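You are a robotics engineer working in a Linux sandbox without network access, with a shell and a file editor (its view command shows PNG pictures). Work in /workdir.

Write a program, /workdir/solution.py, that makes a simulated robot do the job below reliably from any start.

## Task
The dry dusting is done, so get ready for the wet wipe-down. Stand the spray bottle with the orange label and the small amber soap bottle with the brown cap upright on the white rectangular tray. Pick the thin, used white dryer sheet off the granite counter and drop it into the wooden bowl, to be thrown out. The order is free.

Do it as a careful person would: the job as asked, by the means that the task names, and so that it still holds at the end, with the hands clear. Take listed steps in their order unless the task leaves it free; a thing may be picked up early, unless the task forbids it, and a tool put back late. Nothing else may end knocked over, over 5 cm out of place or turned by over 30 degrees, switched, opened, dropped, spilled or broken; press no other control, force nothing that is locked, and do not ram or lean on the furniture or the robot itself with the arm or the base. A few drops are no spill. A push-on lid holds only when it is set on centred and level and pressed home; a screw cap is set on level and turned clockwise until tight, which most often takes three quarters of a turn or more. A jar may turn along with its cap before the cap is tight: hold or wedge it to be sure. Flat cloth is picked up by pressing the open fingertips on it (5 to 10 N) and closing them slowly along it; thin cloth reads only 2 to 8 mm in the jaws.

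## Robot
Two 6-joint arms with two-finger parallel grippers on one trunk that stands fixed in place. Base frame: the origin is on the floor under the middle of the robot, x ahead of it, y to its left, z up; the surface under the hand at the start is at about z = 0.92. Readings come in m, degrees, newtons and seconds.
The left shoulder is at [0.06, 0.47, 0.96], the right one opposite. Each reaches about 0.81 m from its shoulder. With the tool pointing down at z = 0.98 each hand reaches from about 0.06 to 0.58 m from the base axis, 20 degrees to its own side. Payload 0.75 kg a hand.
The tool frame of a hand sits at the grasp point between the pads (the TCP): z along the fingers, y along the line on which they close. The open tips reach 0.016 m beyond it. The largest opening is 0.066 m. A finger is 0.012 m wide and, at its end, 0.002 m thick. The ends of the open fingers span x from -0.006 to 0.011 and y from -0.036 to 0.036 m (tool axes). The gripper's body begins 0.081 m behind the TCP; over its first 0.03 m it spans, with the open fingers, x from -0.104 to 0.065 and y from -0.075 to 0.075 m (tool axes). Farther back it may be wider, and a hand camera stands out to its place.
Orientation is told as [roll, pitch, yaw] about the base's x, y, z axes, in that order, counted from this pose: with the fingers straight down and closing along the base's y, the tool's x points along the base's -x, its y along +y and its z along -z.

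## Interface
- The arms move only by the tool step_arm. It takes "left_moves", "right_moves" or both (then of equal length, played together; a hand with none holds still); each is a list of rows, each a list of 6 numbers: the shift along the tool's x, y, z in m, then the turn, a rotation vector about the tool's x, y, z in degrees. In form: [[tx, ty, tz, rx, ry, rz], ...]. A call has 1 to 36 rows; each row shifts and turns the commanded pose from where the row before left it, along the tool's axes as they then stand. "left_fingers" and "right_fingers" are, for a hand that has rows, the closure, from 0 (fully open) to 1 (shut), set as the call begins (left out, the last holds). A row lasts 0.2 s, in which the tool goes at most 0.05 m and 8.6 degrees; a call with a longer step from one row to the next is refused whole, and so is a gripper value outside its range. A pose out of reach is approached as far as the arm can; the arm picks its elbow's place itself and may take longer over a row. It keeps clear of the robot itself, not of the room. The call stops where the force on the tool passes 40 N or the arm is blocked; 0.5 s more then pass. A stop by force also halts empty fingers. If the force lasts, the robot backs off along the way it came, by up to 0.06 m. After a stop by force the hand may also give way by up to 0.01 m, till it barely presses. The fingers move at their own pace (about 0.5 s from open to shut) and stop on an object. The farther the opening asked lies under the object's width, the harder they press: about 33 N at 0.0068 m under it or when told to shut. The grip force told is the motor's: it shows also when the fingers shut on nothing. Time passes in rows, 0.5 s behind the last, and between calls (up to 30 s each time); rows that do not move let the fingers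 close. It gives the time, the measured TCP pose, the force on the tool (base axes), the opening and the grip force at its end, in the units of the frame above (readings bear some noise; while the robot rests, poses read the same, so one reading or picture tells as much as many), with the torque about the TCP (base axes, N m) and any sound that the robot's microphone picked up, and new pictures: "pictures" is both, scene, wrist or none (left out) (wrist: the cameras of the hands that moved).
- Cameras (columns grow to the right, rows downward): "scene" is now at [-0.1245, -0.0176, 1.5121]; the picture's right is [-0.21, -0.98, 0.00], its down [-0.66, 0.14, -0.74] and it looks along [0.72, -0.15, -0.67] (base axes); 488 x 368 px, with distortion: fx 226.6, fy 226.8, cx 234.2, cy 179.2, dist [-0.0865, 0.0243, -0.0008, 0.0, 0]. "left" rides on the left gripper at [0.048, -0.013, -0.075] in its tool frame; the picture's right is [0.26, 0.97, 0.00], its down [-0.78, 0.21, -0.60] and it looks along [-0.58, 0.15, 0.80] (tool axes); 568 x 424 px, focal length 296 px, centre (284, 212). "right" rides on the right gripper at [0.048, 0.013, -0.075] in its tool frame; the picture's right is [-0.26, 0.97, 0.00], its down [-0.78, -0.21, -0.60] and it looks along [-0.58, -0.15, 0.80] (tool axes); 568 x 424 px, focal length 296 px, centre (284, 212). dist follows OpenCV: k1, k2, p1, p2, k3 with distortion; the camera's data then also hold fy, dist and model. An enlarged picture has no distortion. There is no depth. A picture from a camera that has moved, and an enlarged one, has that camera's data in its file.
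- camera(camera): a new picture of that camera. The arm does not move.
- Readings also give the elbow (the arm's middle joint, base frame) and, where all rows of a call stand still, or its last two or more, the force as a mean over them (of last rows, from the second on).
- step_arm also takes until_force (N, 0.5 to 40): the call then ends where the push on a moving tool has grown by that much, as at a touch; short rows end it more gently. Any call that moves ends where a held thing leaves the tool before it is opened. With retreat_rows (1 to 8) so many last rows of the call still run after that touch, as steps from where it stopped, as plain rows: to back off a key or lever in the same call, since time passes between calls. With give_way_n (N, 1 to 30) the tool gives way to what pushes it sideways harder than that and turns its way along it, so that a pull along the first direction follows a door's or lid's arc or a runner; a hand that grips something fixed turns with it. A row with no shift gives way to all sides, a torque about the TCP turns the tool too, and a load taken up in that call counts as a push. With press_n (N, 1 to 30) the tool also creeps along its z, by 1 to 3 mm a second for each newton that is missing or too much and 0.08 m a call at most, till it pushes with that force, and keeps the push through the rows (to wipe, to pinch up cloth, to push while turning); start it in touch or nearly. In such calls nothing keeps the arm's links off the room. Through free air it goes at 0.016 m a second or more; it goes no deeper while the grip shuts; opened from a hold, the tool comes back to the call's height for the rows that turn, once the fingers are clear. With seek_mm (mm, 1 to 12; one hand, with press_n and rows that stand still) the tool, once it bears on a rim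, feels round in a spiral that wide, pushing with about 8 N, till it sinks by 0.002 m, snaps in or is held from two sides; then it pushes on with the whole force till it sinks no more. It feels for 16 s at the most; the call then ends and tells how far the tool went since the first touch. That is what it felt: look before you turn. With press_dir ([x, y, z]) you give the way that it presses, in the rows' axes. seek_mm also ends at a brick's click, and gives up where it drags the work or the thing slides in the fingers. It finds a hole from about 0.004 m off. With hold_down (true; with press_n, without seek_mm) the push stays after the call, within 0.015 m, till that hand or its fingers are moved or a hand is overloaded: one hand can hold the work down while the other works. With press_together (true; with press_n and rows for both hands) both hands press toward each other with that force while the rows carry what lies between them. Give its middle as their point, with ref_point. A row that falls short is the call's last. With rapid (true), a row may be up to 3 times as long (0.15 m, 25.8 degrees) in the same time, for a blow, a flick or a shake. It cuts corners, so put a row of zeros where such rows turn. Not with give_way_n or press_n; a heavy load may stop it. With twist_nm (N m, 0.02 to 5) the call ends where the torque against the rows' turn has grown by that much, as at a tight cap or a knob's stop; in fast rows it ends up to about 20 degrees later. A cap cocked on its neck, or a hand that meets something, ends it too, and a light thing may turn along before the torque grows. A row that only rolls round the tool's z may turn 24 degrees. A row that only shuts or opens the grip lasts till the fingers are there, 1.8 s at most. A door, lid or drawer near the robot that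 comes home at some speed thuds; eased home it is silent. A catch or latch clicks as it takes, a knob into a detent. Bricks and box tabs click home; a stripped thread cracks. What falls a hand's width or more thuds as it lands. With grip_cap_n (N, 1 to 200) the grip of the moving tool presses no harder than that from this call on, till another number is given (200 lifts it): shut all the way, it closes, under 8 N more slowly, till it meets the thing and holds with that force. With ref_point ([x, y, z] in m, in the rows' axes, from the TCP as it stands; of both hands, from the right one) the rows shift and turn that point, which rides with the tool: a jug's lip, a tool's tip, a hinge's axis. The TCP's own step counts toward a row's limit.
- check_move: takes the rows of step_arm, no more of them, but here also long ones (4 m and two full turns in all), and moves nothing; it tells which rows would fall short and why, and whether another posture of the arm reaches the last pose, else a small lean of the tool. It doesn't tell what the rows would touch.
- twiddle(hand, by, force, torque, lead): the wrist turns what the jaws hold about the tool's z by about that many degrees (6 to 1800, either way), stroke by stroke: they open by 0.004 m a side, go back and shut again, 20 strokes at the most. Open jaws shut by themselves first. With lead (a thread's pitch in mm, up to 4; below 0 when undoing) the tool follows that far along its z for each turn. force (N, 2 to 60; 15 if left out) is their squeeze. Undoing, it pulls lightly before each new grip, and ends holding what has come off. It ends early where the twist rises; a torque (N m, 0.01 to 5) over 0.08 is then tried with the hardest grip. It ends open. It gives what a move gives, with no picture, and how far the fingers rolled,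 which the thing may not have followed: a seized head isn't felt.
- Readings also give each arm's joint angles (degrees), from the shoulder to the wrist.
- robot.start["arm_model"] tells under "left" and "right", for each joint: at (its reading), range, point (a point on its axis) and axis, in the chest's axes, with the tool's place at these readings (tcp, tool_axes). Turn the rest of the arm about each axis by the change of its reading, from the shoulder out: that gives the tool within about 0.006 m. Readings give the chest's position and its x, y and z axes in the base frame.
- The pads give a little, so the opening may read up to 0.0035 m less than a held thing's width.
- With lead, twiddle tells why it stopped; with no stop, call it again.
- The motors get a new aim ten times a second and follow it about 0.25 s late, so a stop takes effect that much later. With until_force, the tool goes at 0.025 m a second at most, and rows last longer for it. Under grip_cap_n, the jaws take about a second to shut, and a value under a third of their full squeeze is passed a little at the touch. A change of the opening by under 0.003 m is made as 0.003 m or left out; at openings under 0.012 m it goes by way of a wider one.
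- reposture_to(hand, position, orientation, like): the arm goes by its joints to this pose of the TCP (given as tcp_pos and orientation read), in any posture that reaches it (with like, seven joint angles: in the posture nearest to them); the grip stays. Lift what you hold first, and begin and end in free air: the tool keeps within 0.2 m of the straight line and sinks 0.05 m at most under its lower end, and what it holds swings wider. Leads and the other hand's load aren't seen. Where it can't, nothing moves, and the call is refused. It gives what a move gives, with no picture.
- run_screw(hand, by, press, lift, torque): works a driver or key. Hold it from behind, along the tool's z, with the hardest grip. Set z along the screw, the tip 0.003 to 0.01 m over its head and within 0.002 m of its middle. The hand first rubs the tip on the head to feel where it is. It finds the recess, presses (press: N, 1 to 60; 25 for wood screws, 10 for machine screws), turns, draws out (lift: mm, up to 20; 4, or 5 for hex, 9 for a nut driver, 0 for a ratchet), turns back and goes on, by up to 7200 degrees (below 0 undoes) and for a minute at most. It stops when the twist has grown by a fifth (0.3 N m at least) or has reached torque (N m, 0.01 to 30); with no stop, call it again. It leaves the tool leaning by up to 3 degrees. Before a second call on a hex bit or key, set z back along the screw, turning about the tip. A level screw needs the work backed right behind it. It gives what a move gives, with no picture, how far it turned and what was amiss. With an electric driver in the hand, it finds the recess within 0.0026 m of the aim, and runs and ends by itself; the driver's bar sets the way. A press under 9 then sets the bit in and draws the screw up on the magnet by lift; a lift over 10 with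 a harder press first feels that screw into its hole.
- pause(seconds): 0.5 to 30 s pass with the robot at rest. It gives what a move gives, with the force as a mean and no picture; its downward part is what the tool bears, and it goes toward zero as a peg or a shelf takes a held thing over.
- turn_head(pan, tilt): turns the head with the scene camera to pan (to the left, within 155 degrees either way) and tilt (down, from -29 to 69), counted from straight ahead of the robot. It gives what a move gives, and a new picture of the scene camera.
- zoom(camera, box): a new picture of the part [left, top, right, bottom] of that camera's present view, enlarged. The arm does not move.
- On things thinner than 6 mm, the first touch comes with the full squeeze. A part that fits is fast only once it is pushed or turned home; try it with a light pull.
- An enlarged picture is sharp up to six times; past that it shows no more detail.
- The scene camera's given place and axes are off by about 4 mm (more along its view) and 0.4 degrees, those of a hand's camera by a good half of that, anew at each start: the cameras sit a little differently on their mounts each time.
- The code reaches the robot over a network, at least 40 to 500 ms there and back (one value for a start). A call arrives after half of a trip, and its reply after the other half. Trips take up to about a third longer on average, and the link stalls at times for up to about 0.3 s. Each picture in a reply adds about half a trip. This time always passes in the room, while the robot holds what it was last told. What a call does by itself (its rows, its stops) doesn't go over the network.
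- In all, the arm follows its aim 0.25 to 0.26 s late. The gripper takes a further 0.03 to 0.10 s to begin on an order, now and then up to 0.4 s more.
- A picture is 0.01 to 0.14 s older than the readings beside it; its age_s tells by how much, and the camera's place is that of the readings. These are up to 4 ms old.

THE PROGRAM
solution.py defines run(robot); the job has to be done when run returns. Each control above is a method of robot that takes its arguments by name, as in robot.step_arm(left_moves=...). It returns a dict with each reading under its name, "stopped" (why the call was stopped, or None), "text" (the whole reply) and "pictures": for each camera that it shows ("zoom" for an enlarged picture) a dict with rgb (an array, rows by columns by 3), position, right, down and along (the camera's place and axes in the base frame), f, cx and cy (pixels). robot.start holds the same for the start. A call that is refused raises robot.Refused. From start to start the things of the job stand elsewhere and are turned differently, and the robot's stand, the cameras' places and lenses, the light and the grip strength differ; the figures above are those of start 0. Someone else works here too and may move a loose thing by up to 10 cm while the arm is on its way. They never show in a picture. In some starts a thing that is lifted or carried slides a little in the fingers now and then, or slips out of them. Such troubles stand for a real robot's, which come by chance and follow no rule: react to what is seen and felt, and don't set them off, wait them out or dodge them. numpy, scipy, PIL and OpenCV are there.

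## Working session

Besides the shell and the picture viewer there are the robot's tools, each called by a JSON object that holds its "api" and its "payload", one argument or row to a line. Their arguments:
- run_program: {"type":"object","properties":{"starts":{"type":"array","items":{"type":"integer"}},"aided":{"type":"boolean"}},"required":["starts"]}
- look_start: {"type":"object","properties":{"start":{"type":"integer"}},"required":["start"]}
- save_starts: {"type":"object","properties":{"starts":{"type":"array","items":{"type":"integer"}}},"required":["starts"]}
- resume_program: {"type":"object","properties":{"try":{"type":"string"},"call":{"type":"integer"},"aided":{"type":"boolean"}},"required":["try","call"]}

Start 0 reads:
time_s: 0.0
left_tcp_pos: [0.3, 0.4695, 1.1582]
left_orientation: [0.0, 0.4, 0.0]
left_wrist_force: [-0.8, 0.1, -0.3]
left_ft_torque: [0.03, -0.01, 0.01]
left_grip_width: 0.066
left_grasp_force: 0.1
left_joint angles: [0.1, -19.3, 0.0, 90.9, 0.0, 108.9, 0.1]
left_elbow: [0.0168, 0.47, 1.2628]
right_tcp_pos: [0.3124, -0.2789, 1.1591]
right_orientation: [-0.4, 0.2, 0.0]
right_wrist_force: [-0.3, 0.5, -0.1]
right_ft_torque: [-0.05, -0.01, 0.02]
right_grip_width: 0.066
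right_grasp_force: 0.1
right_joint angles: [37.2, -5.0, 0.0, 76.6, -0.1, 108.8, 37.1]
right_elbow: [0.087, -0.4498, 1.264]
chest position: [-0.0001, 0.0001, 0.96]
chest axes: [[1.0, 0.0, 0.0], [0.0, 1.0, 0.0], [0.0, 0.0, 1.0]]
head pan, tilt: [-12.1, 42.3]
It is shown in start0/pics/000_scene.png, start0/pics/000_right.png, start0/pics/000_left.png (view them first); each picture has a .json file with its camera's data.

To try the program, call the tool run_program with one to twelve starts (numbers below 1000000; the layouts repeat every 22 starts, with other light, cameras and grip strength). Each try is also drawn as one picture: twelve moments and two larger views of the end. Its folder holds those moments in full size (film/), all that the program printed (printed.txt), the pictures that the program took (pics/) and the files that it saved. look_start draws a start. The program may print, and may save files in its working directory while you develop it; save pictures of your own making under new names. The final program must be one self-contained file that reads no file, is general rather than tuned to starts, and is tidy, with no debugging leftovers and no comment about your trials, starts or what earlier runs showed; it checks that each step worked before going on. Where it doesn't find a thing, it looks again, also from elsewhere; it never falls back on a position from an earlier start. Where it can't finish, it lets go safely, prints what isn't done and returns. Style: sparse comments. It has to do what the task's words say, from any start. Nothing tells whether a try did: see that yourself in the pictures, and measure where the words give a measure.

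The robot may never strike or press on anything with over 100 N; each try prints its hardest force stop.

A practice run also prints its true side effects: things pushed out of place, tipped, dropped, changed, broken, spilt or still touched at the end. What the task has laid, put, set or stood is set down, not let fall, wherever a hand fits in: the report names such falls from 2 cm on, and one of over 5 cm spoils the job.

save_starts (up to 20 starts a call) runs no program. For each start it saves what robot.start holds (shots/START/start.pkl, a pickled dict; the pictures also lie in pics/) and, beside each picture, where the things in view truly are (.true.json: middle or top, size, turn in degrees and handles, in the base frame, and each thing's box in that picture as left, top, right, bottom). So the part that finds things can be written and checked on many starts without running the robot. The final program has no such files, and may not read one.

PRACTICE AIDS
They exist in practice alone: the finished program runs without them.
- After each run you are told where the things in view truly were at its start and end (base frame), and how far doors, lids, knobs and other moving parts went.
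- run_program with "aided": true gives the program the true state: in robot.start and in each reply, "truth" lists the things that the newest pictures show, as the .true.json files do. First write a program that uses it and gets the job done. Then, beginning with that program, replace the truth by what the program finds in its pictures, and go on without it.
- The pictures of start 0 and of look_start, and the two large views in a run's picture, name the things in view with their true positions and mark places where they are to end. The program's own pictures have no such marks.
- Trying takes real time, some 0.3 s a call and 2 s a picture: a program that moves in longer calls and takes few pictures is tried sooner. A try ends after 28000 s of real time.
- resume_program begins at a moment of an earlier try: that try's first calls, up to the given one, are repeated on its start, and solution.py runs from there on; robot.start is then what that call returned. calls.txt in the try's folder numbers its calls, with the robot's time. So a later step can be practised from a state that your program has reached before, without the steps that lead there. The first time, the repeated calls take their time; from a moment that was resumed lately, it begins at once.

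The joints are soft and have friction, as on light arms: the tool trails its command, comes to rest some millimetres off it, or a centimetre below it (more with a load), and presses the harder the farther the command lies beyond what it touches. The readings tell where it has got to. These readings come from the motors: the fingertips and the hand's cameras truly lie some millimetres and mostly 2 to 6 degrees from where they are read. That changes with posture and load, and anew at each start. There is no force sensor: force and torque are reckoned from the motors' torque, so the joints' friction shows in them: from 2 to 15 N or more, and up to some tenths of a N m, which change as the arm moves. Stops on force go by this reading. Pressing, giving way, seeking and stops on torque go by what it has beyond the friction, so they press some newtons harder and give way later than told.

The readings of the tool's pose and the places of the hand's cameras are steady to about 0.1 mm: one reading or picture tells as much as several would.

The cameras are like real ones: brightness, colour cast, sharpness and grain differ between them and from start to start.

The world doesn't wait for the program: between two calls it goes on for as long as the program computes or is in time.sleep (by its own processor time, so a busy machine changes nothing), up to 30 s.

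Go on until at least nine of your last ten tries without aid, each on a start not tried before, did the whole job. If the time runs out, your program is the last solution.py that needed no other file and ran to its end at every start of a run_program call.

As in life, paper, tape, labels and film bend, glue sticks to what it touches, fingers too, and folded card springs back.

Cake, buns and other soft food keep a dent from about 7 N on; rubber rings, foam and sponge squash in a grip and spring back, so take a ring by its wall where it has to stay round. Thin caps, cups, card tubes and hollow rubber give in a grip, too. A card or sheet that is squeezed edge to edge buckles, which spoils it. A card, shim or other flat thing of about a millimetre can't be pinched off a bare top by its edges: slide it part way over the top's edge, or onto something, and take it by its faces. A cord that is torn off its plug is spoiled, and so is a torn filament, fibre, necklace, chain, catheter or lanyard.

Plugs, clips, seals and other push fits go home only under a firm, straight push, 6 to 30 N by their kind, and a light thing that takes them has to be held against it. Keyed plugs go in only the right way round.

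```bash
cd /workdir; ls -laR . | head -50; cat start0/pics/*.json; nproc; free -g; python3 -c "import sys, numpy, scipy, cv2, PIL; print(sys.version, numpy.__version__, scipy.__version__, cv2.__version__, PIL.__version__)"; pip list 2>/dev/null
```

```text
.:
total 16
drwxr-xr-x  4 agent agent 4096 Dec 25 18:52 .
drwxr-xr-x 22 root  root  4096 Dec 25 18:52 ..
drwxr-xr-x  2 agent agent 4096 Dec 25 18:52 pics
drwxr-xr-x  3 agent agent 4096 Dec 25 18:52 start0

./pics:
total 8
drwxr-xr-x 2 agent agent 4096 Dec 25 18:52 .
drwxr-xr-x 4 agent agent 4096 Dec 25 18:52 ..

./start0:
total 12
drwxr-xr-x 3 agent agent 4096 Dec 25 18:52 .
drwxr-xr-x 4 agent agent 4096 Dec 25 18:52 ..
drwxr-xr-x 2 agent agent 4096 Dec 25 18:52 pics

./start0/pics:
total 1148
drwxr-xr-x 2 agent agent   4096 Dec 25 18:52 .
drwxr-xr-x 3 agent agent   4096 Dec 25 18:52 ..
-rw-r--r-- 1 agent agent    198 Jan  1  1970 000_left.json
-rw-r--r-- 1 agent agent 470719 Jan  1  1970 000_left.png
-rw-r--r-- 1 agent agent    200 Jan  1  1970 000_right.json
-rw-r--r-- 1 agent agent 416277 Jan  1  1970 000_right.png
-rw-r--r-- 1 agent agent    276 Jan  1  1970 000_scene.json
-rw-r--r-- 1 agent agent 262359 Jan  1  1970 000_scene.png
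{"position": [0.2522, 0.4567, 1.2329], "right": [-0.2552, 0.9669, 0.0021], "down": [0.7804, 0.2047, 0.5909], "along": [0.5709, 0.1525, -0.8067], "f": 295.8, "cx": 284.0, "cy": 212.0, "age_s": 0.134}{"position": [0.2656, -0.2659, 1.2349], "right": [0.2569, 0.9664, -0.0071], "down": [0.778, -0.2024, 0.5948], "along": [0.5733, -0.1582, -0.8039], "f": 295.8, "cx": 284.0, "cy": 212.0, "age_s": 0.128}{"position": [-0.1245, -0.0176, 1.5121], "right": [-0.2088, -0.978, 0.0], "down": [-0.6583, 0.1406, -0.7395], "along": [0.7232, -0.1544, -0.6732], "f": 226.6, "cx": 234.2, "cy": 179.2, "fy": 226.8, "dist": [-0.0865, 0.0243, -0.0008, 0.0, 0], "model": "radial", "age_s": 0.125}2
               total        used        free      shared  buff/cache   available
Mem:               3           0           3           0           0           3
Swap:              0           0           0
3.13.15 (main, Aug  5 2026, 12:25:43) [GCC 15.3.0] 2.3.5 1.16.1 4.12.0 12.3.0
```

View /workdir/start0/pics/000_scene.png

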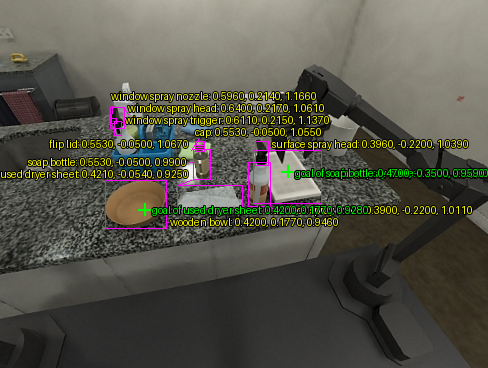

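View /workdir/start0/pics/000_right.png

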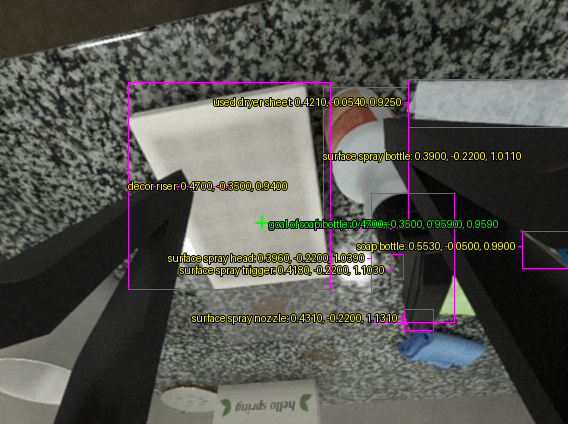

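View /workdir/start0/pics/000_left.png

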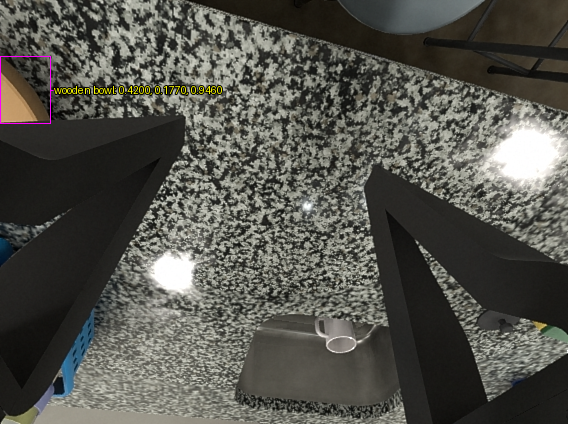

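{"api": "save_starts", "payload": {
  "starts": [0,1,2,3,4,5,6,7,8,9,10,11]
}}

```text
shots/0: start.pkl, pics/000_scene.true.json, pics/000_right.true.json, pics/000_left.true.json
shots/1: start.pkl, pics/000_scene.true.json, pics/000_right.true.json, pics/000_left.true.json
shots/2: start.pkl, pics/000_scene.true.json, pics/000_right.true.json, pics/000_left.true.json
shots/3: start.pkl, pics/000_scene.true.json, pics/000_right.true.json, pics/000_left.true.json
shots/4: start.pkl, pics/000_scene.true.json, pics/000_right.true.json, pics/000_left.true.json
shots/5: start.pkl, pics/000_scene.true.json, pics/000_right.true.json, pics/000_left.true.json
shots/6: start.pkl, pics/000_scene.true.json, pics/000_right.true.json, pics/000_left.true.json
shots/7: start.pkl, pics/000_scene.true.json, pics/000_right.true.json, pics/000_left.true.json
shots/8: start.pkl, pics/000_scene.true.json, pics/000_right.true.json, pics/000_left.true.json
shots/9: start.pkl, pics/000_scene.true.json, pics/000_right.true.json, pics/000_left.true.json
shots/10: start.pkl, pics/000_scene.true.json, pics/000_right.true.json, pics/000_left.true.json
shots/11: start.pkl, pics/000_scene.true.json, pics/000_right.true.json, pics/000_left.true.json
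```

```bash
cd /workdir; ls -R shots/0; cat shots/0/pics/000_scene.true.json; echo; python3 -c "
import pickle
s=pickle.load(open('shots/0/start.pkl','rb'))
for k,v in s.items():
    if k=='pictures':
        for c,p in v.items(): print(c,{a:(b if a!='rgb' else b.shape) for a,b in p.items()})
    else: print(k,repr(v))
"
```

```text
shots/0:
pics
start.pkl

shots/0/pics:
000_left.json
000_left.png
000_left.true.json
000_right.json
000_right.png
000_right.true.json
000_scene.json
000_scene.png
000_scene.true.json
{"time_s": 0.0, "things": [{"name": "surface spray bottle", "centre": [0.39, -0.22, 1.011], "size": [0.065, 0.062, 0.182], "yaw": 180.0, "tilt": 0, "foot_top_z": [0.92, 1.102], "box": [248, 162, 270, 206]}, {"name": "decor riser", "top": [0.47, -0.35, 0.959], "size": [0.24, 0.15], "yaw": 0.0}, {"name": "soap bottle", "centre": [0.553, -0.05, 0.99], "size": [0.052, 0.051, 0.141], "yaw": 75.0, "tilt": 0, "foot_top_z": [0.92, 1.061], "box": [193, 149, 210, 179]}, {"name": "used dryer sheet", "centre": [0.421, -0.054, 0.925], "corners": [[0.398, 0.052, 0.929], [0.363, -0.157, 0.928], [0.48, -0.151, 0.92], [0.468, 0.019, 0.929]], "top_z": 0.955, "own_corners": [[0.389, -0.168, 0.933], [0.48, -0.151, 0.92], [0.442, 0.027, 0.955], [0.461, 0.018, 0.932]], "lies_open": 0.62, "box": [177, 185, 242, 209]}, {"name": "wooden bowl", "centre": [0.42, 0.177, 0.946], "size": [0.19, 0.185, 0.052], "yaw": 12.0, "tilt": 0, "foot_top_z": [0.92, 0.972], "box": [105, 180, 166, 228]}, {"name": "surface spray head", "centre": [0.396, -0.22, 1.039], "size": [0.058, 0.034, 0.209], "yaw": 180.0, "tilt": 0, "foot_top_z": [0.934, 1.143], "box": [255, 141, 268, 165]}, {"name": "surface spray trigger", "centre": [0.418, -0.22, 1.103], "handles": [[0.421, -0.22, 1.095]], "moves": "turns", "axis":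 [0.0, 1.0, 0.0], "pivot": [0.415, -0.22, 1.127], "now": -0.0, "shut_open": [0.0, 17.0]}, {"name": "surface spray nozzle", "centre": [0.431, -0.22, 1.131], "handles": [[0.432, -0.22, 1.131]], "moves": "turns", "axis": [1.0, 0.0, 0.0], "pivot": [0.431, -0.22, 1.131], "now": -0.0, "shut_open": [-90.0, 0.0]}, {"name": "decor riser", "centre": [0.47, -0.35, 0.94], "size": [0.26, 0.17, 0.04], "yaw": 0.0, "tilt": 0, "foot_top_z": [0.92, 0.96], "box": [253, 150, 321, 203]}, {"name": "flip lid", "centre": [0.553, -0.05, 1.067], "handles": [[0.569, -0.054, 1.067]], "moves": "turns", "axis": [-0.26, -0.97, 0.0], "pivot": [0.538, -0.046, 1.064], "now": -0.0, "shut_open": [0.0, 150.0], "box": [195, 141, 204, 147]}, {"name": "cap", "centre": [0.553, -0.05, 1.055], "size": [0.03, 0.03, 0.018], "yaw": 75.0, "tilt": 0, "foot_top_z": [1.046, 1.064], "box": [195, 145, 204, 151]}, {"name": "window spray nozzle", "centre": [0.596, 0.214, 1.166], "handles": [[0.595, 0.214, 1.166]], "moves": "turns", "axis": [-1.0, -0.07, -0.06], "pivot": [0.596, 0.214, 1.166], "now": -0.0, "shut_open": [-90.0, 0.0], "box": [111, 118, 116, 123]}, {"name": "window spray trigger", "centre": [0.611, 0.215, 1.137], "handles": [[0.608, 0.215, 1.129]], "moves": "turns", "axis": [0.07, -1.0, 0.0], "pivot": [0.613, 0.215, 1.163], "now": -0.0, "shut_open": [0.0, 17.0], "box": [114, 121, 121, 135]}, {"name": "window spray head", "centre": [0.64, 0.217, 1.061], "size": [0.063, 0.034, 0.243], "yaw": 4.0, "tilt": 4, "foot_top_z": [0.937, 1.184], "box": [110, 107, 124, 128]}]}
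stopped None
text 'time_s: 0.0\nleft_tcp_pos: [0.3, 0.4695, 1.1582]\nleft_orientation: [0.0, 0.4, 0.0]\nleft_wrist_force: [-0.8, 0.1, -0.3]\nleft_ft_torque: [0.03, -0.01, 0.01]\nleft_grip_width: 0.066\nleft_grasp_force: 0.1\nleft_joint angles: [0.1, -19.3, 0.0, 90.9, 0.0, 108.9, 0.1]\nleft_elbow: [0.0168, 0.47, 1.2628]\nright_tcp_pos: [0.3124, -0.2789, 1.1591]\nright_orientation: [-0.4, 0.2, 0.0]\nright_wrist_force: [-0.3, 0.5, -0.1]\nright_ft_torque: [-0.05, -0.01, 0.02]\nright_grip_width: 0.066\nright_grasp_force: 0.1\nright_joint angles: [37.2, -5.0, 0.0, 76.6, -0.1, 108.8, 37.1]\nright_elbow: [0.087, -0.4498, 1.264]\nchest position: [-0.0001, 0.0001, 0.96]\nchest axes: [[1.0, 0.0, 0.0], [0.0, 1.0, 0.0], [0.0, 0.0, 1.0]]\nhead pan, tilt: [-12.1, 42.3]'
time_s 0.0
left_tcp_pos [0.3, 0.4695, 1.1582]
left_orientation [0.0, 0.4, 0.0]
left_wrist_force [-0.8, 0.1, -0.3]
left_ft_torque [0.03, -0.01, 0.01]
left_grip_width 0.066
left_grasp_force 0.1
left_joint angles [0.1, -19.3, 0.0, 90.9, 0.0, 108.9, 0.1]
left_elbow [0.0168, 0.47, 1.2628]
right_tcp_pos [0.3124, -0.2789, 1.1591]
right_orientation [-0.4, 0.2, 0.0]
right_wrist_force [-0.3, 0.5, -0.1]
right_ft_torque [-0.05, -0.01, 0.02]
right_grip_width 0.066
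right_grasp_force 0.1
right_joint angles [37.2, -5.0, 0.0, 76.6, -0.1, 108.8, 37.1]
right_elbow [0.087, -0.4498, 1.264]
chest position [-0.0001, 0.0001, 0.96]
chest axes [[1.0, 0.0, 0.0], [0.0, 1.0, 0.0], [0.0, 0.0, 1.0]]
head pan, tilt [-12.1, 42.3]
scene {'position': array([-0.1245, -0.0176,  1.5121]), 'right': array([-0.2088, -0.978 ,  0.    ]), 'down': array([-0.6583,  0.1406, -0.7395]), 'along': array([ 0.7232, -0.1544, -0.6732]), 'f': 226.6, 'cx': 234.2, 'cy': 179.2, 'fy': 226.8, 'dist': array([-0.0865,  0.0243, -0.0008,  0.    ,  0.    ]), 'model': 'radial', 'age_s': 0.125, 'rgb': (368, 488, 3)}
right {'position': array([ 0.2656, -0.2659,  1.2349]), 'right': array([ 0.2569,  0.9664, -0.0071]), 'down': array([ 0.778 , -0.2024,  0.5948]), 'along': array([ 0.5733, -0.1582, -0.8039]), 'f': 295.8, 'cx': 284.0, 'cy': 212.0, 'age_s': 0.128, 'rgb': (424, 568, 3)}
left {'position': array([0.2522, 0.4567, 1.2329]), 'right': array([-0.2552,  0.9669,  0.0021]), 'down': array([0.7804, 0.2047, 0.5909]), 'along': array([ 0.5709,  0.1525, -0.8067]), 'f': 295.8, 'cx': 284.0, 'cy': 212.0, 'age_s': 0.134, 'rgb': (424, 568, 3)}
arm_model {'left': {'at': [0.11, -19.33, 0.0, 90.88, -0.02, 108.9, 0.1], 'range': [[-175.0, 175.0], [-104.0, 70.0], [0.0, 0.0], [2.0, 178.0], [-175.0, 175.0], [-105.0, 126.0], [-175.0, 175.0]], 'point': [[0.06, 0.47, -0.0481], [0.06, 0.47, 0.0], [0.06, 0.47, 0.0], [0.0169, 0.4701, 0.3028], [0.2066, 0.4697, 0.3661], [0.3014, 0.4696, 0.3978], [0.3006, 0.4696, 0.293]], 'axis': [[0.0, 0.0, -1.0], [0.0019, 1.0, 0.0], [0.0, 0.0, 0.0], [0.0019, 1.0, 0.0], [-0.9486, 0.0018, -0.3166], [0.0017, 1.0, 0.0004], [0.0078, -0.0004, 1.0]], 'slides': [False, False, False, False, False, False, False], 'tcp': [0.3, 0.4696, 0.198], 'tool_axes': [[-1.0, -0.0009, 0.007], [-0.0009, 1.0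, 0.0004], [-0.007, 0.0004, -1.0]]}, 'right': {'at': [37.22, -4.97, 0.0, 76.56, -0.14, 108.82, 37.12], 'range': [[-175.0, 175.0], [-104.0, 70.0], [0.0, 0.0], [2.0, 178.0], [-175.0, 175.0], [-105.0, 126.0], [-175.0, 175.0]], 'point': [[0.06, -0.47, -0.048], [0.06, -0.47, 0.0], [0.06, -0.47, 0.0], [0.0866, -0.4498, 0.304], [0.2377, -0.335, 0.3672], [0.3132, -0.2776, 0.3988], [0.3128, -0.2783, 0.294]], 'axis': [[0.0, 0.0, 1.0], [-0.6049, 0.7963, 0.0], [0.0, 0.0, 0.0], [-0.6049, 0.7963, 0.0], [0.7555, 0.574, 0.3158], [-0.6043, 0.7967, -0.0023], [-0.0044, -0.0061, -1.0]], 'slides': [False, False, False, False, False, False, False], 'tcp': [0.3124, -0.2789, 0.199], 'tool_axes': [[-1.0, -0.0003, 0.0036], [-0.0003, 1.0, -0.0061], [-0.0036, -0.0061, -1.0]]}}
```

```bash
cd /workdir; cat > summ.py <<'E'
import pickle,json,sys,glob,os
for n in sorted(int(x) for x in os.listdir('shots')):
    if len(sys.argv)>1 and str(n) not in sys.argv[1:]: continue
    s=pickle.load(open(f'shots/{n}/start.pkl','rb'))
    print('==',n,s['left_tcp_pos'],s['right_tcp_pos'],s['head pan, tilt'],s['pictures']['scene']['position'],s['pictures']['scene']['f'])
    T={}
    for c in ['scene','left','right']:
        for t in json.load(open(f'shots/{n}/pics/000_{c}.true.json'))['things']:
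            if 'centre' in t: T.setdefault(t['name'],t)
    for k,t in T.items():
        if any(w in k for w in ['trigger','flip','cap']): continue
        print('  ',k,t['centre'],t.get('size',''),t.get('yaw',''),t.get('foot_top_z',''),t.get('corners',''),t.get('top_z',''),t.get('lies_open',''))
E
python3 summ.py
python3 -c "
from PIL import Image
ims=[Image.open(f'shots/{n}/pics/000_scene.png') for n in range(12)]
W,H=ims[0].size
for k in range(2):
  M=Image.new('RGB',(W*3,H*2))
  for i,im in enumerate(ims[k*6:k*6+6]): M.paste(im,((i%3)*W,(i//3)*H))
  M.save(f'pics/m{k}.png')
"
```

```text
== 0 [0.3, 0.4695, 1.1582] [0.3124, -0.2789, 1.1591] [-12.1, 42.3] [-0.1245 -0.0176  1.5121] 226.6
   surface spray bottle [0.39, -0.22, 1.011] [0.065, 0.062, 0.182] 180.0 [0.92, 1.102]   
   soap bottle [0.553, -0.05, 0.99] [0.052, 0.051, 0.141] 75.0 [0.92, 1.061]   
   used dryer sheet [0.421, -0.054, 0.925]    [[0.398, 0.052, 0.929], [0.363, -0.157, 0.928], [0.48, -0.151, 0.92], [0.468, 0.019, 0.929]] 0.955 0.62
   wooden bowl [0.42, 0.177, 0.946] [0.19, 0.185, 0.052] 12.0 [0.92, 0.972]   
   surface spray head [0.396, -0.22, 1.039] [0.058, 0.034, 0.209] 180.0 [0.934, 1.143]   
   surface spray nozzle [0.431, -0.22, 1.131]      
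   decor riser [0.47, -0.35, 0.94] [0.26, 0.17, 0.04] 0.0 [0.92, 0.96]   
   window spray nozzle [0.596, 0.214, 1.166]      
   window spray head [0.64, 0.217, 1.061] [0.063, 0.034, 0.243] 4.0 [0.937, 1.184]   
== 1 [0.2688, 0.231, 1.1599] [0.3005, -0.4699, 1.1582] [17.0, 55.7] [-0.1381  0.021   1.4938] 250.4
   surface spray bottle [0.34, 0.03, 1.011] [0.065, 0.062, 0.182] 180.0 [0.92, 1.102]   
   soap bottle [0.418, 0.035, 0.99] [0.052, 0.051, 0.141] -12.0 [0.92, 1.061]   
   used dryer sheet [0.371, 0.196, 0.925]    [[0.348, 0.302, 0.929], [0.313, 0.093, 0.928], [0.43, 0.099, 0.92], [0.418, 0.269, 0.929]] 0.955 0.62
   wooden bowl [0.366, 0.463, 0.946] [0.19, 0.185, 0.052] -112.0 [0.92, 0.972]   
   surface spray head [0.346, 0.03, 1.039] [0.058, 0.034, 0.209] 180.0 [0.934, 1.143]   
   countertop bin [0.565, -0.405, 0.995] [0.138, 0.135, 0.15] 0.0 [0.92, 1.07]   
   window spray head [0.59, 0.467, 1.061] [0.063, 0.034, 0.243] 4.0 [0.937, 1.184]   
   decor riser [0.42, -0.1, 0.94] [0.26, 0.17, 0.04] 0.0 [0.92, 0.96]   
   window spray bottle [0.598, 0.468, 1.032] [0.07, 0.066, 0.214] 4.0 [0.924, 1.141]   
== 2 [0.2766, 0.089, 1.1573] [0.2992, -0.1896, 1.1583] [6.9, 44.9] [-0.1253  0.0099  1.5084] 262.0
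   surface spray bottle [0.34, -0.17, 1.011] [0.065, 0.062, 0.182] 180.0 [0.92, 1.102]   
   soap bottle [0.557, -0.078, 0.99] [0.052, 0.051, 0.141] -72.0 [0.92, 1.061]   
   used dryer sheet [0.371, -0.004, 0.925]    [[0.348, 0.102, 0.929], [0.313, -0.107, 0.928], [0.43, -0.101, 0.92], [0.418, 0.069, 0.929]] 0.955 0.62
   wooden bowl [0.37, 0.35, 0.946] [0.19, 0.185, 0.052] -123.0 [0.92, 0.972]   
   surface spray head [0.346, -0.17, 1.039] [0.058, 0.034, 0.209] 180.0 [0.934, 1.143]   
   surface spray nozzle [0.381, -0.17, 1.131]      
   decor riser [0.42, -0.3, 0.94] [0.26, 0.17, 0.04] 0.0 [0.92, 0.96]   
   window spray bottle [0.598, 0.268, 1.032] [0.07, 0.066, 0.214] 4.0 [0.924, 1.141]   
   degreaser spray head [0.674, 0.258, 1.058] [0.056, 0.034, 0.24] 76.0 [0.938, 1.178]   
   cleaning caddy [0.671, 0.207, 1.002] [0.246, 0.215, 0.164] -6.0 [0.92, 1.084]   
   box flap [0.706, 0.178, 1.056]      
== 3 [0.2722, 0.2265, 1.1588] [0.3, -0.4695, 1.159] [17.5, 53.2] [-0.1358  0.0225  1.4969] 222.3
   surface spray bottle [0.34, 0.08, 1.011] [0.065, 0.062, 0.182] 180.0 [0.92, 1.102]   
   soap bottle [0.483, 0.194, 0.99] [0.052, 0.051, 0.141] 31.0 [0.92, 1.061]   
   used dryer sheet [0.371, 0.246, 0.925]    [[0.348, 0.352, 0.929], [0.313, 0.143, 0.928], [0.43, 0.149, 0.92], [0.418, 0.319, 0.929]] 0.955 0.62
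   wooden bowl [0.305, 0.476, 0.946] [0.19, 0.185, 0.052] 86.0 [0.92, 0.972]   
   surface spray head [0.346, 0.08, 1.039] [0.058, 0.034, 0.209] 180.0 [0.934, 1.143]   
   countertop bin [0.565, -0.355, 0.995] [0.138, 0.135, 0.15] 0.0 [0.92, 1.07]   
   decor riser [0.42, -0.05, 0.94] [0.26, 0.17, 0.04] 0.0 [0.92, 0.96]   
   window spray head [0.59, 0.517, 1.061] [0.063, 0.034, 0.243] 4.0 [0.937, 1.184]   
== 4 [0.263, 0.1234, 1.1582] [0.3004, -0.4699, 1.1582] [15.5, 36.9] [-0.1222  0.0234  1.5202] 226.0
   surface spray bottle [0.39, -0.02, 1.011] [0.065, 0.062, 0.182] 180.0 [0.92, 1.102]   
   soap bottle [0.608, 0.024, 0.99] [0.052, 0.051, 0.141] 55.0 [0.92, 1.061]   
   used dryer sheet [0.421, 0.146, 0.925]    [[0.398, 0.252, 0.929], [0.363, 0.043, 0.928], [0.48, 0.049, 0.92], [0.468, 0.219, 0.929]] 0.955 0.62
   wooden bowl [0.416, 0.484, 0.946] [0.19, 0.185, 0.052] 25.0 [0.92, 0.972]   
   surface spray head [0.396, -0.02, 1.039] [0.058, 0.034, 0.209] 180.0 [0.934, 1.143]   
   countertop bin [0.615, -0.455, 0.995] [0.138, 0.135, 0.15] 0.0 [0.92, 1.07]   
   decor riser [0.47, -0.15, 0.94] [0.26, 0.17, 0.04] 0.0 [0.92, 0.96]   
== 5 [0.2935, 0.1991, 1.1584] [0.3003, -0.4699, 1.1585] [15.9, 33.1] [-0.1203  0.0247  1.5262] 221.2
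   surface spray bottle [0.39, 0.03, 1.011] [0.065, 0.062, 0.182] 180.0 [0.92, 1.102]   
   soap bottle [0.579, 0.21, 0.99] [0.052, 0.051, 0.141] 109.0 [0.92, 1.061]   
   used dryer sheet [0.421, 0.196, 0.925]    [[0.398, 0.302, 0.929], [0.363, 0.093, 0.928], [0.48, 0.099, 0.92], [0.468, 0.269, 0.929]] 0.955 0.62
   wooden bowl [0.393, 0.432, 0.946] [0.19, 0.185, 0.052] -18.0 [0.92, 0.972]   
   surface spray head [0.396, 0.03, 1.039] [0.058, 0.034, 0.209] 180.0 [0.934, 1.143]   
   countertop bin [0.615, -0.405, 0.995] [0.138, 0.135, 0.15] 0.0 [0.92, 1.07]   
   decor riser [0.47, -0.1, 0.94] [0.26, 0.17, 0.04] 0.0 [0.92, 0.96]   
== 6 [0.3, 0.4698, 1.158] [0.2925, -0.2001, 1.1589] [-3.9, 38.3] [-0.1202 -0.0058  1.518 ] 228.4
   surface spray bottle [0.44, -0.17, 1.011] [0.065, 0.062, 0.182] 180.0 [0.92, 1.102]   
   soap bottle [0.648, -0.088, 0.99] [0.052, 0.051, 0.141] 7.0 [0.92, 1.061]   
   used dryer sheet [0.471, -0.004, 0.925]    [[0.448, 0.102, 0.929], [0.413, -0.107, 0.928], [0.53, -0.101, 0.92], [0.518, 0.069, 0.929]] 0.955 0.62
   wooden bowl [0.5, 0.298, 0.946] [0.19, 0.185, 0.052] -179.0 [0.92, 0.972]   
   surface spray head [0.446, -0.17, 1.039] [0.058, 0.034, 0.209] 180.0 [0.934, 1.143]   
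   surface spray nozzle [0.481, -0.17, 1.131]      
   decor riser [0.52, -0.3, 0.94] [0.26, 0.17, 0.04] 0.0 [0.92, 0.96]   
   window spray head [0.69, 0.267, 1.061] [0.063, 0.034, 0.243] 4.0 [0.937, 1.184]   
== 7 [0.2856, 0.2093, 1.1592] [0.3006, -0.4701, 1.1587] [17.4, 55.3] [-0.1378  0.0217  1.4943] 233.5
   surface spray bottle [0.34, 0.03, 1.011] [0.065, 0.062, 0.182] 180.0 [0.92, 1.102]   
   soap bottle [0.425, 0.036, 0.99] [0.052, 0.051, 0.141] -139.0 [0.92, 1.061]   
   used dryer sheet [0.371, 0.196, 0.925]    [[0.348, 0.302, 0.929], [0.313, 0.093, 0.928], [0.43, 0.099, 0.92], [0.418, 0.269, 0.929]] 0.955 0.62
   wooden bowl [0.354, 0.518, 0.946] [0.19, 0.185, 0.052] 145.0 [0.92, 0.972]   
   surface spray head [0.346, 0.03, 1.039] [0.058, 0.034, 0.209] 180.0 [0.934, 1.143]   
   countertop bin [0.565, -0.405, 0.995] [0.138, 0.135, 0.15] 0.0 [0.92, 1.07]   
   decor riser [0.42, -0.1, 0.94] [0.26, 0.17, 0.04] 0.0 [0.92, 0.96]   
   window spray bottle [0.598, 0.468, 1.032] [0.07, 0.066, 0.214] 4.0 [0.924, 1.141]   
   microfibre rag [0.664, 0.217, 0.927]    [[0.617, 0.288, 0.933], [0.598, 0.165, 0.934], [0.706, 0.141, 0.923], [0.729, 0.274, 0.923]] 0.942 0.26
== 8 [0.2991, 0.1907, 1.1585] [0.3006, -0.4702, 1.1581] [14.2, 51.5] [-0.1329  0.0187  1.4991] 213.1
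   surface spray bottle [0.34, 0.03, 1.011] [0.065, 0.062, 0.182] 180.0 [0.92, 1.102]   
   soap bottle [0.521, 0.055, 0.99] [0.052, 0.051, 0.141] 149.0 [0.92, 1.061]   
   used dryer sheet [0.371, 0.196, 0.925]    [[0.348, 0.302, 0.929], [0.313, 0.093, 0.928], [0.43, 0.099, 0.92], [0.418, 0.269, 0.929]] 0.955 0.62
   wooden bowl [0.372, 0.427, 0.946] [0.19, 0.185, 0.052] 85.0 [0.92, 0.972]   
   surface spray head [0.346, 0.03, 1.039] [0.058, 0.034, 0.209] 180.0 [0.934, 1.143]   
   countertop bin [0.565, -0.405, 0.995] [0.138, 0.135, 0.15] 0.0 [0.92, 1.07]   
   decor riser [0.42, -0.1, 0.94] [0.26, 0.17, 0.04] 0.0 [0.92, 0.96]   
   window spray bottle [0.598, 0.468, 1.032] [0.07, 0.066, 0.214] 4.0 [0.924, 1.141]   
   microfibre rag [0.664, 0.217, 0.927]    [[0.617, 0.288, 0.933], [0.598, 0.165, 0.934], [0.706, 0.141, 0.923], [0.729, 0.274, 0.923]] 0.942 0.26
== 9 [0.3002, 0.4697, 1.1584] [0.289, -0.2053, 1.1589] [0.5, 45.6] [-1.2520e-01  7.0000e-04  1.5073e+00] 276.1
   surface spray bottle [0.39, -0.22, 1.011] [0.065, 0.062, 0.182] 180.0 [0.92, 1.102]   
   soap bottle [0.663, -0.193, 0.99] [0.052, 0.051, 0.141] -56.0 [0.92, 1.061]   
   used dryer sheet [0.421, -0.054, 0.925]    [[0.398, 0.052, 0.929], [0.363, -0.157, 0.928], [0.48, -0.151, 0.92], [0.468, 0.019, 0.929]] 0.955 0.62
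   wooden bowl [0.439, 0.259, 0.946] [0.19, 0.185, 0.052] -24.0 [0.92, 0.972]   
   surface spray head [0.396, -0.22, 1.039] [0.058, 0.034, 0.209] 180.0 [0.934, 1.143]   
   surface spray nozzle [0.431, -0.22, 1.131]      
   decor riser [0.47, -0.35, 0.94] [0.26, 0.17, 0.04] 0.0 [0.92, 0.96]   
   window spray nozzle [0.596, 0.214, 1.166]      
   window spray head [0.64, 0.217, 1.061] [0.063, 0.034, 0.243] 4.0 [0.937, 1.184]   
== 10 [0.2762, 0.2222, 1.1587] [0.3007, -0.4701, 1.1585] [22.5, 50.6] [-0.1357  0.0295  1.5003] 280.4
   surface spray bottle [0.34, 0.03, 1.011] [0.065, 0.062, 0.182] 180.0 [0.92, 1.102]   
   soap bottle [0.498, 0.196, 0.99] [0.052, 0.051, 0.141] 123.0 [0.92, 1.061]   
   used dryer sheet [0.371, 0.196, 0.925]    [[0.348, 0.302, 0.929], [0.313, 0.093, 0.928], [0.43, 0.099, 0.92], [0.418, 0.269, 0.929]] 0.955 0.62
   wooden bowl [0.386, 0.454, 0.946] [0.19, 0.185, 0.052] 66.0 [0.92, 0.972]   
   surface spray head [0.346, 0.03, 1.039] [0.058, 0.034, 0.209] 180.0 [0.934, 1.143]   
   countertop bin [0.565, -0.405, 0.995] [0.138, 0.135, 0.15] 0.0 [0.92, 1.07]   
   decor riser [0.42, -0.1, 0.94] [0.26, 0.17, 0.04] 0.0 [0.92, 0.96]   
   window spray bottle [0.598, 0.468, 1.032] [0.07, 0.066, 0.214] 4.0 [0.924, 1.141]   
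== 11 [0.3026, 0.1853, 1.1588] [0.2799, -0.0771, 1.1578] [16.9, 47.9] [-0.1307  0.0232  1.504 ] 280.9
   surface spray bottle [0.34, 0.03, 1.011] [0.065, 0.062, 0.182] 180.0 [0.92, 1.102]   
   soap bottle [0.577, 0.04, 0.99] [0.052, 0.051, 0.141] 154.0 [0.92, 1.061]   
   used dryer sheet [0.371, 0.196, 0.925]    [[0.348, 0.302, 0.929], [0.313, 0.093, 0.928], [0.43, 0.099, 0.92], [0.418, 0.269, 0.929]] 0.955 0.62
   wooden bowl [0.399, 0.47, 0.946] [0.19, 0.185, 0.052] -173.0 [0.92, 0.972]   
   surface spray head [0.346, 0.03, 1.039] [0.058, 0.034, 0.209] 180.0 [0.934, 1.143]   
   decor riser [0.42, -0.1, 0.94] [0.26, 0.17, 0.04] 0.0 [0.92, 0.96]   
   microfibre rag [0.664, 0.217, 0.927]    [[0.617, 0.288, 0.933], [0.598, 0.165, 0.934], [0.706, 0.141, 0.923], [0.729, 0.274, 0.923]] 0.942 0.26
   window spray bottle [0.598, 0.468, 1.032] [0.07, 0.066, 0.214] 4.0 [0.924, 1.141]   
```

View /workdir/pics/m0.png

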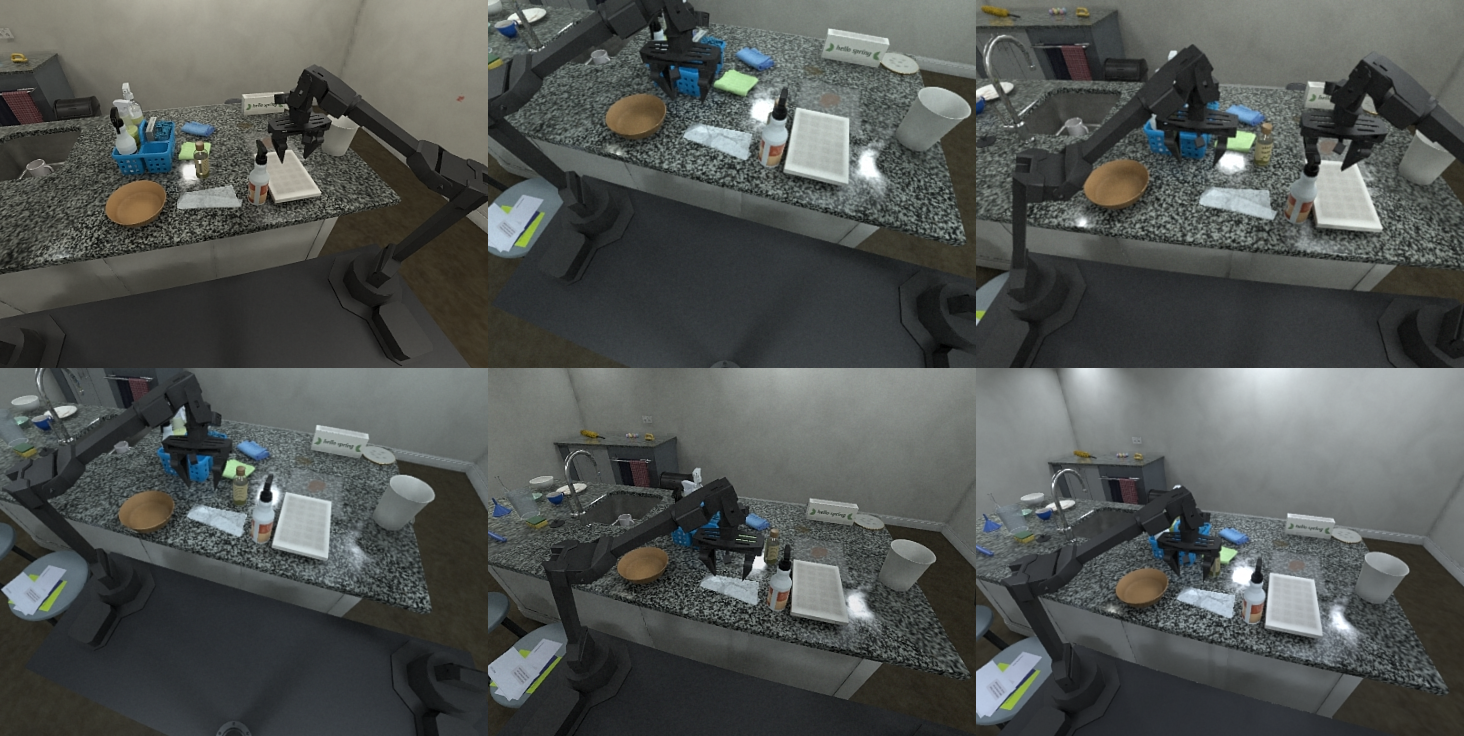

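View /workdir/pics/m1.png

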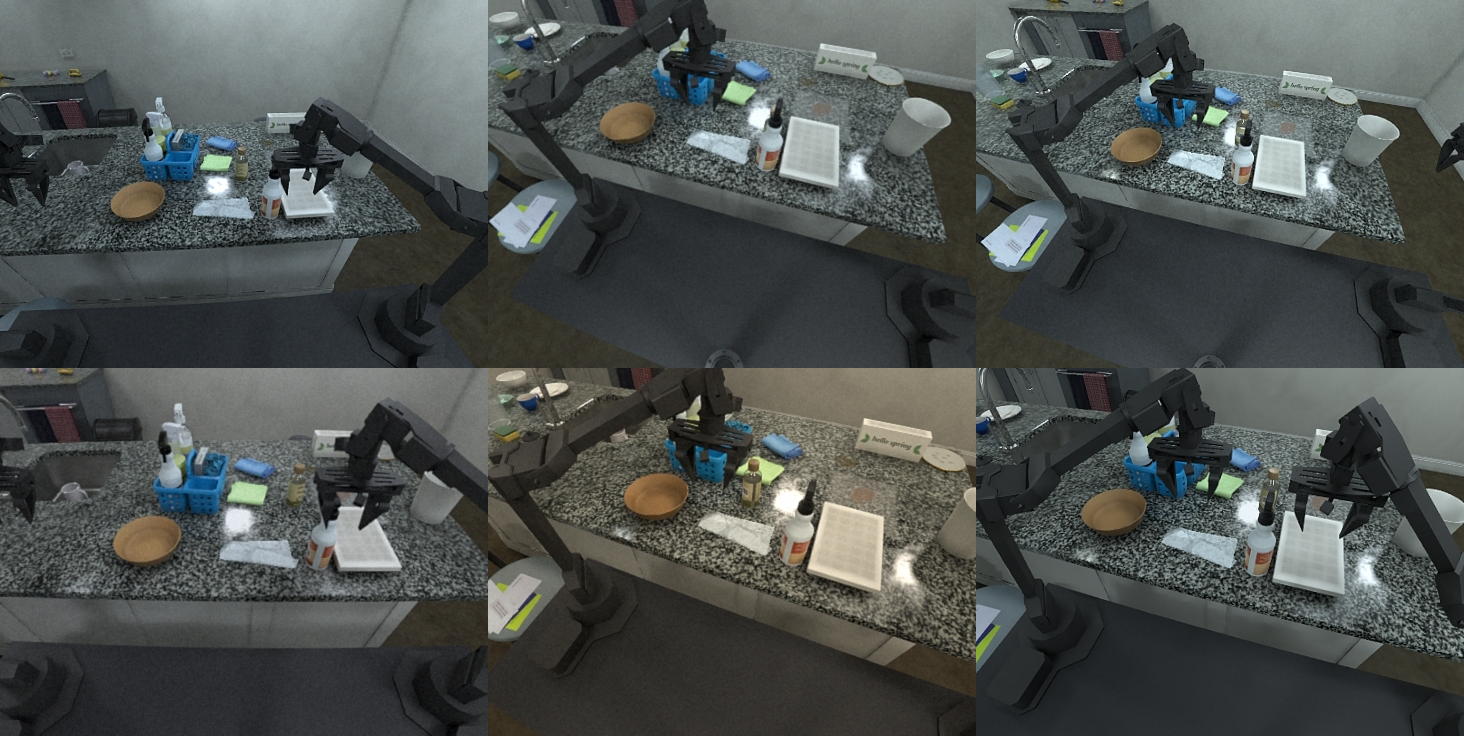

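{"api": "save_starts", "payload": {
  "starts": [12,13,14,15,16,17,18,19,20,21]
}}

```text
shots/12: start.pkl, pics/000_scene.true.json, pics/000_right.true.json, pics/000_left.true.json
shots/13: start.pkl, pics/000_scene.true.json, pics/000_right.true.json, pics/000_left.true.json
shots/14: start.pkl, pics/000_scene.true.json, pics/000_right.true.json, pics/000_left.true.json
shots/15: start.pkl, pics/000_scene.true.json, pics/000_right.true.json, pics/000_left.true.json
shots/16: start.pkl, pics/000_scene.true.json, pics/000_right.true.json, pics/000_left.true.json
shots/17: start.pkl, pics/000_scene.true.json, pics/000_right.true.json, pics/000_left.true.json
shots/18: start.pkl, pics/000_scene.true.json, pics/000_right.true.json, pics/000_left.true.json
shots/19: start.pkl, pics/000_scene.true.json, pics/000_right.true.json, pics/000_left.true.json
shots/20: start.pkl, pics/000_scene.true.json, pics/000_right.true.json, pics/000_left.true.json
shots/21: start.pkl, pics/000_scene.true.json, pics/000_right.true.json, pics/000_left.true.json
```

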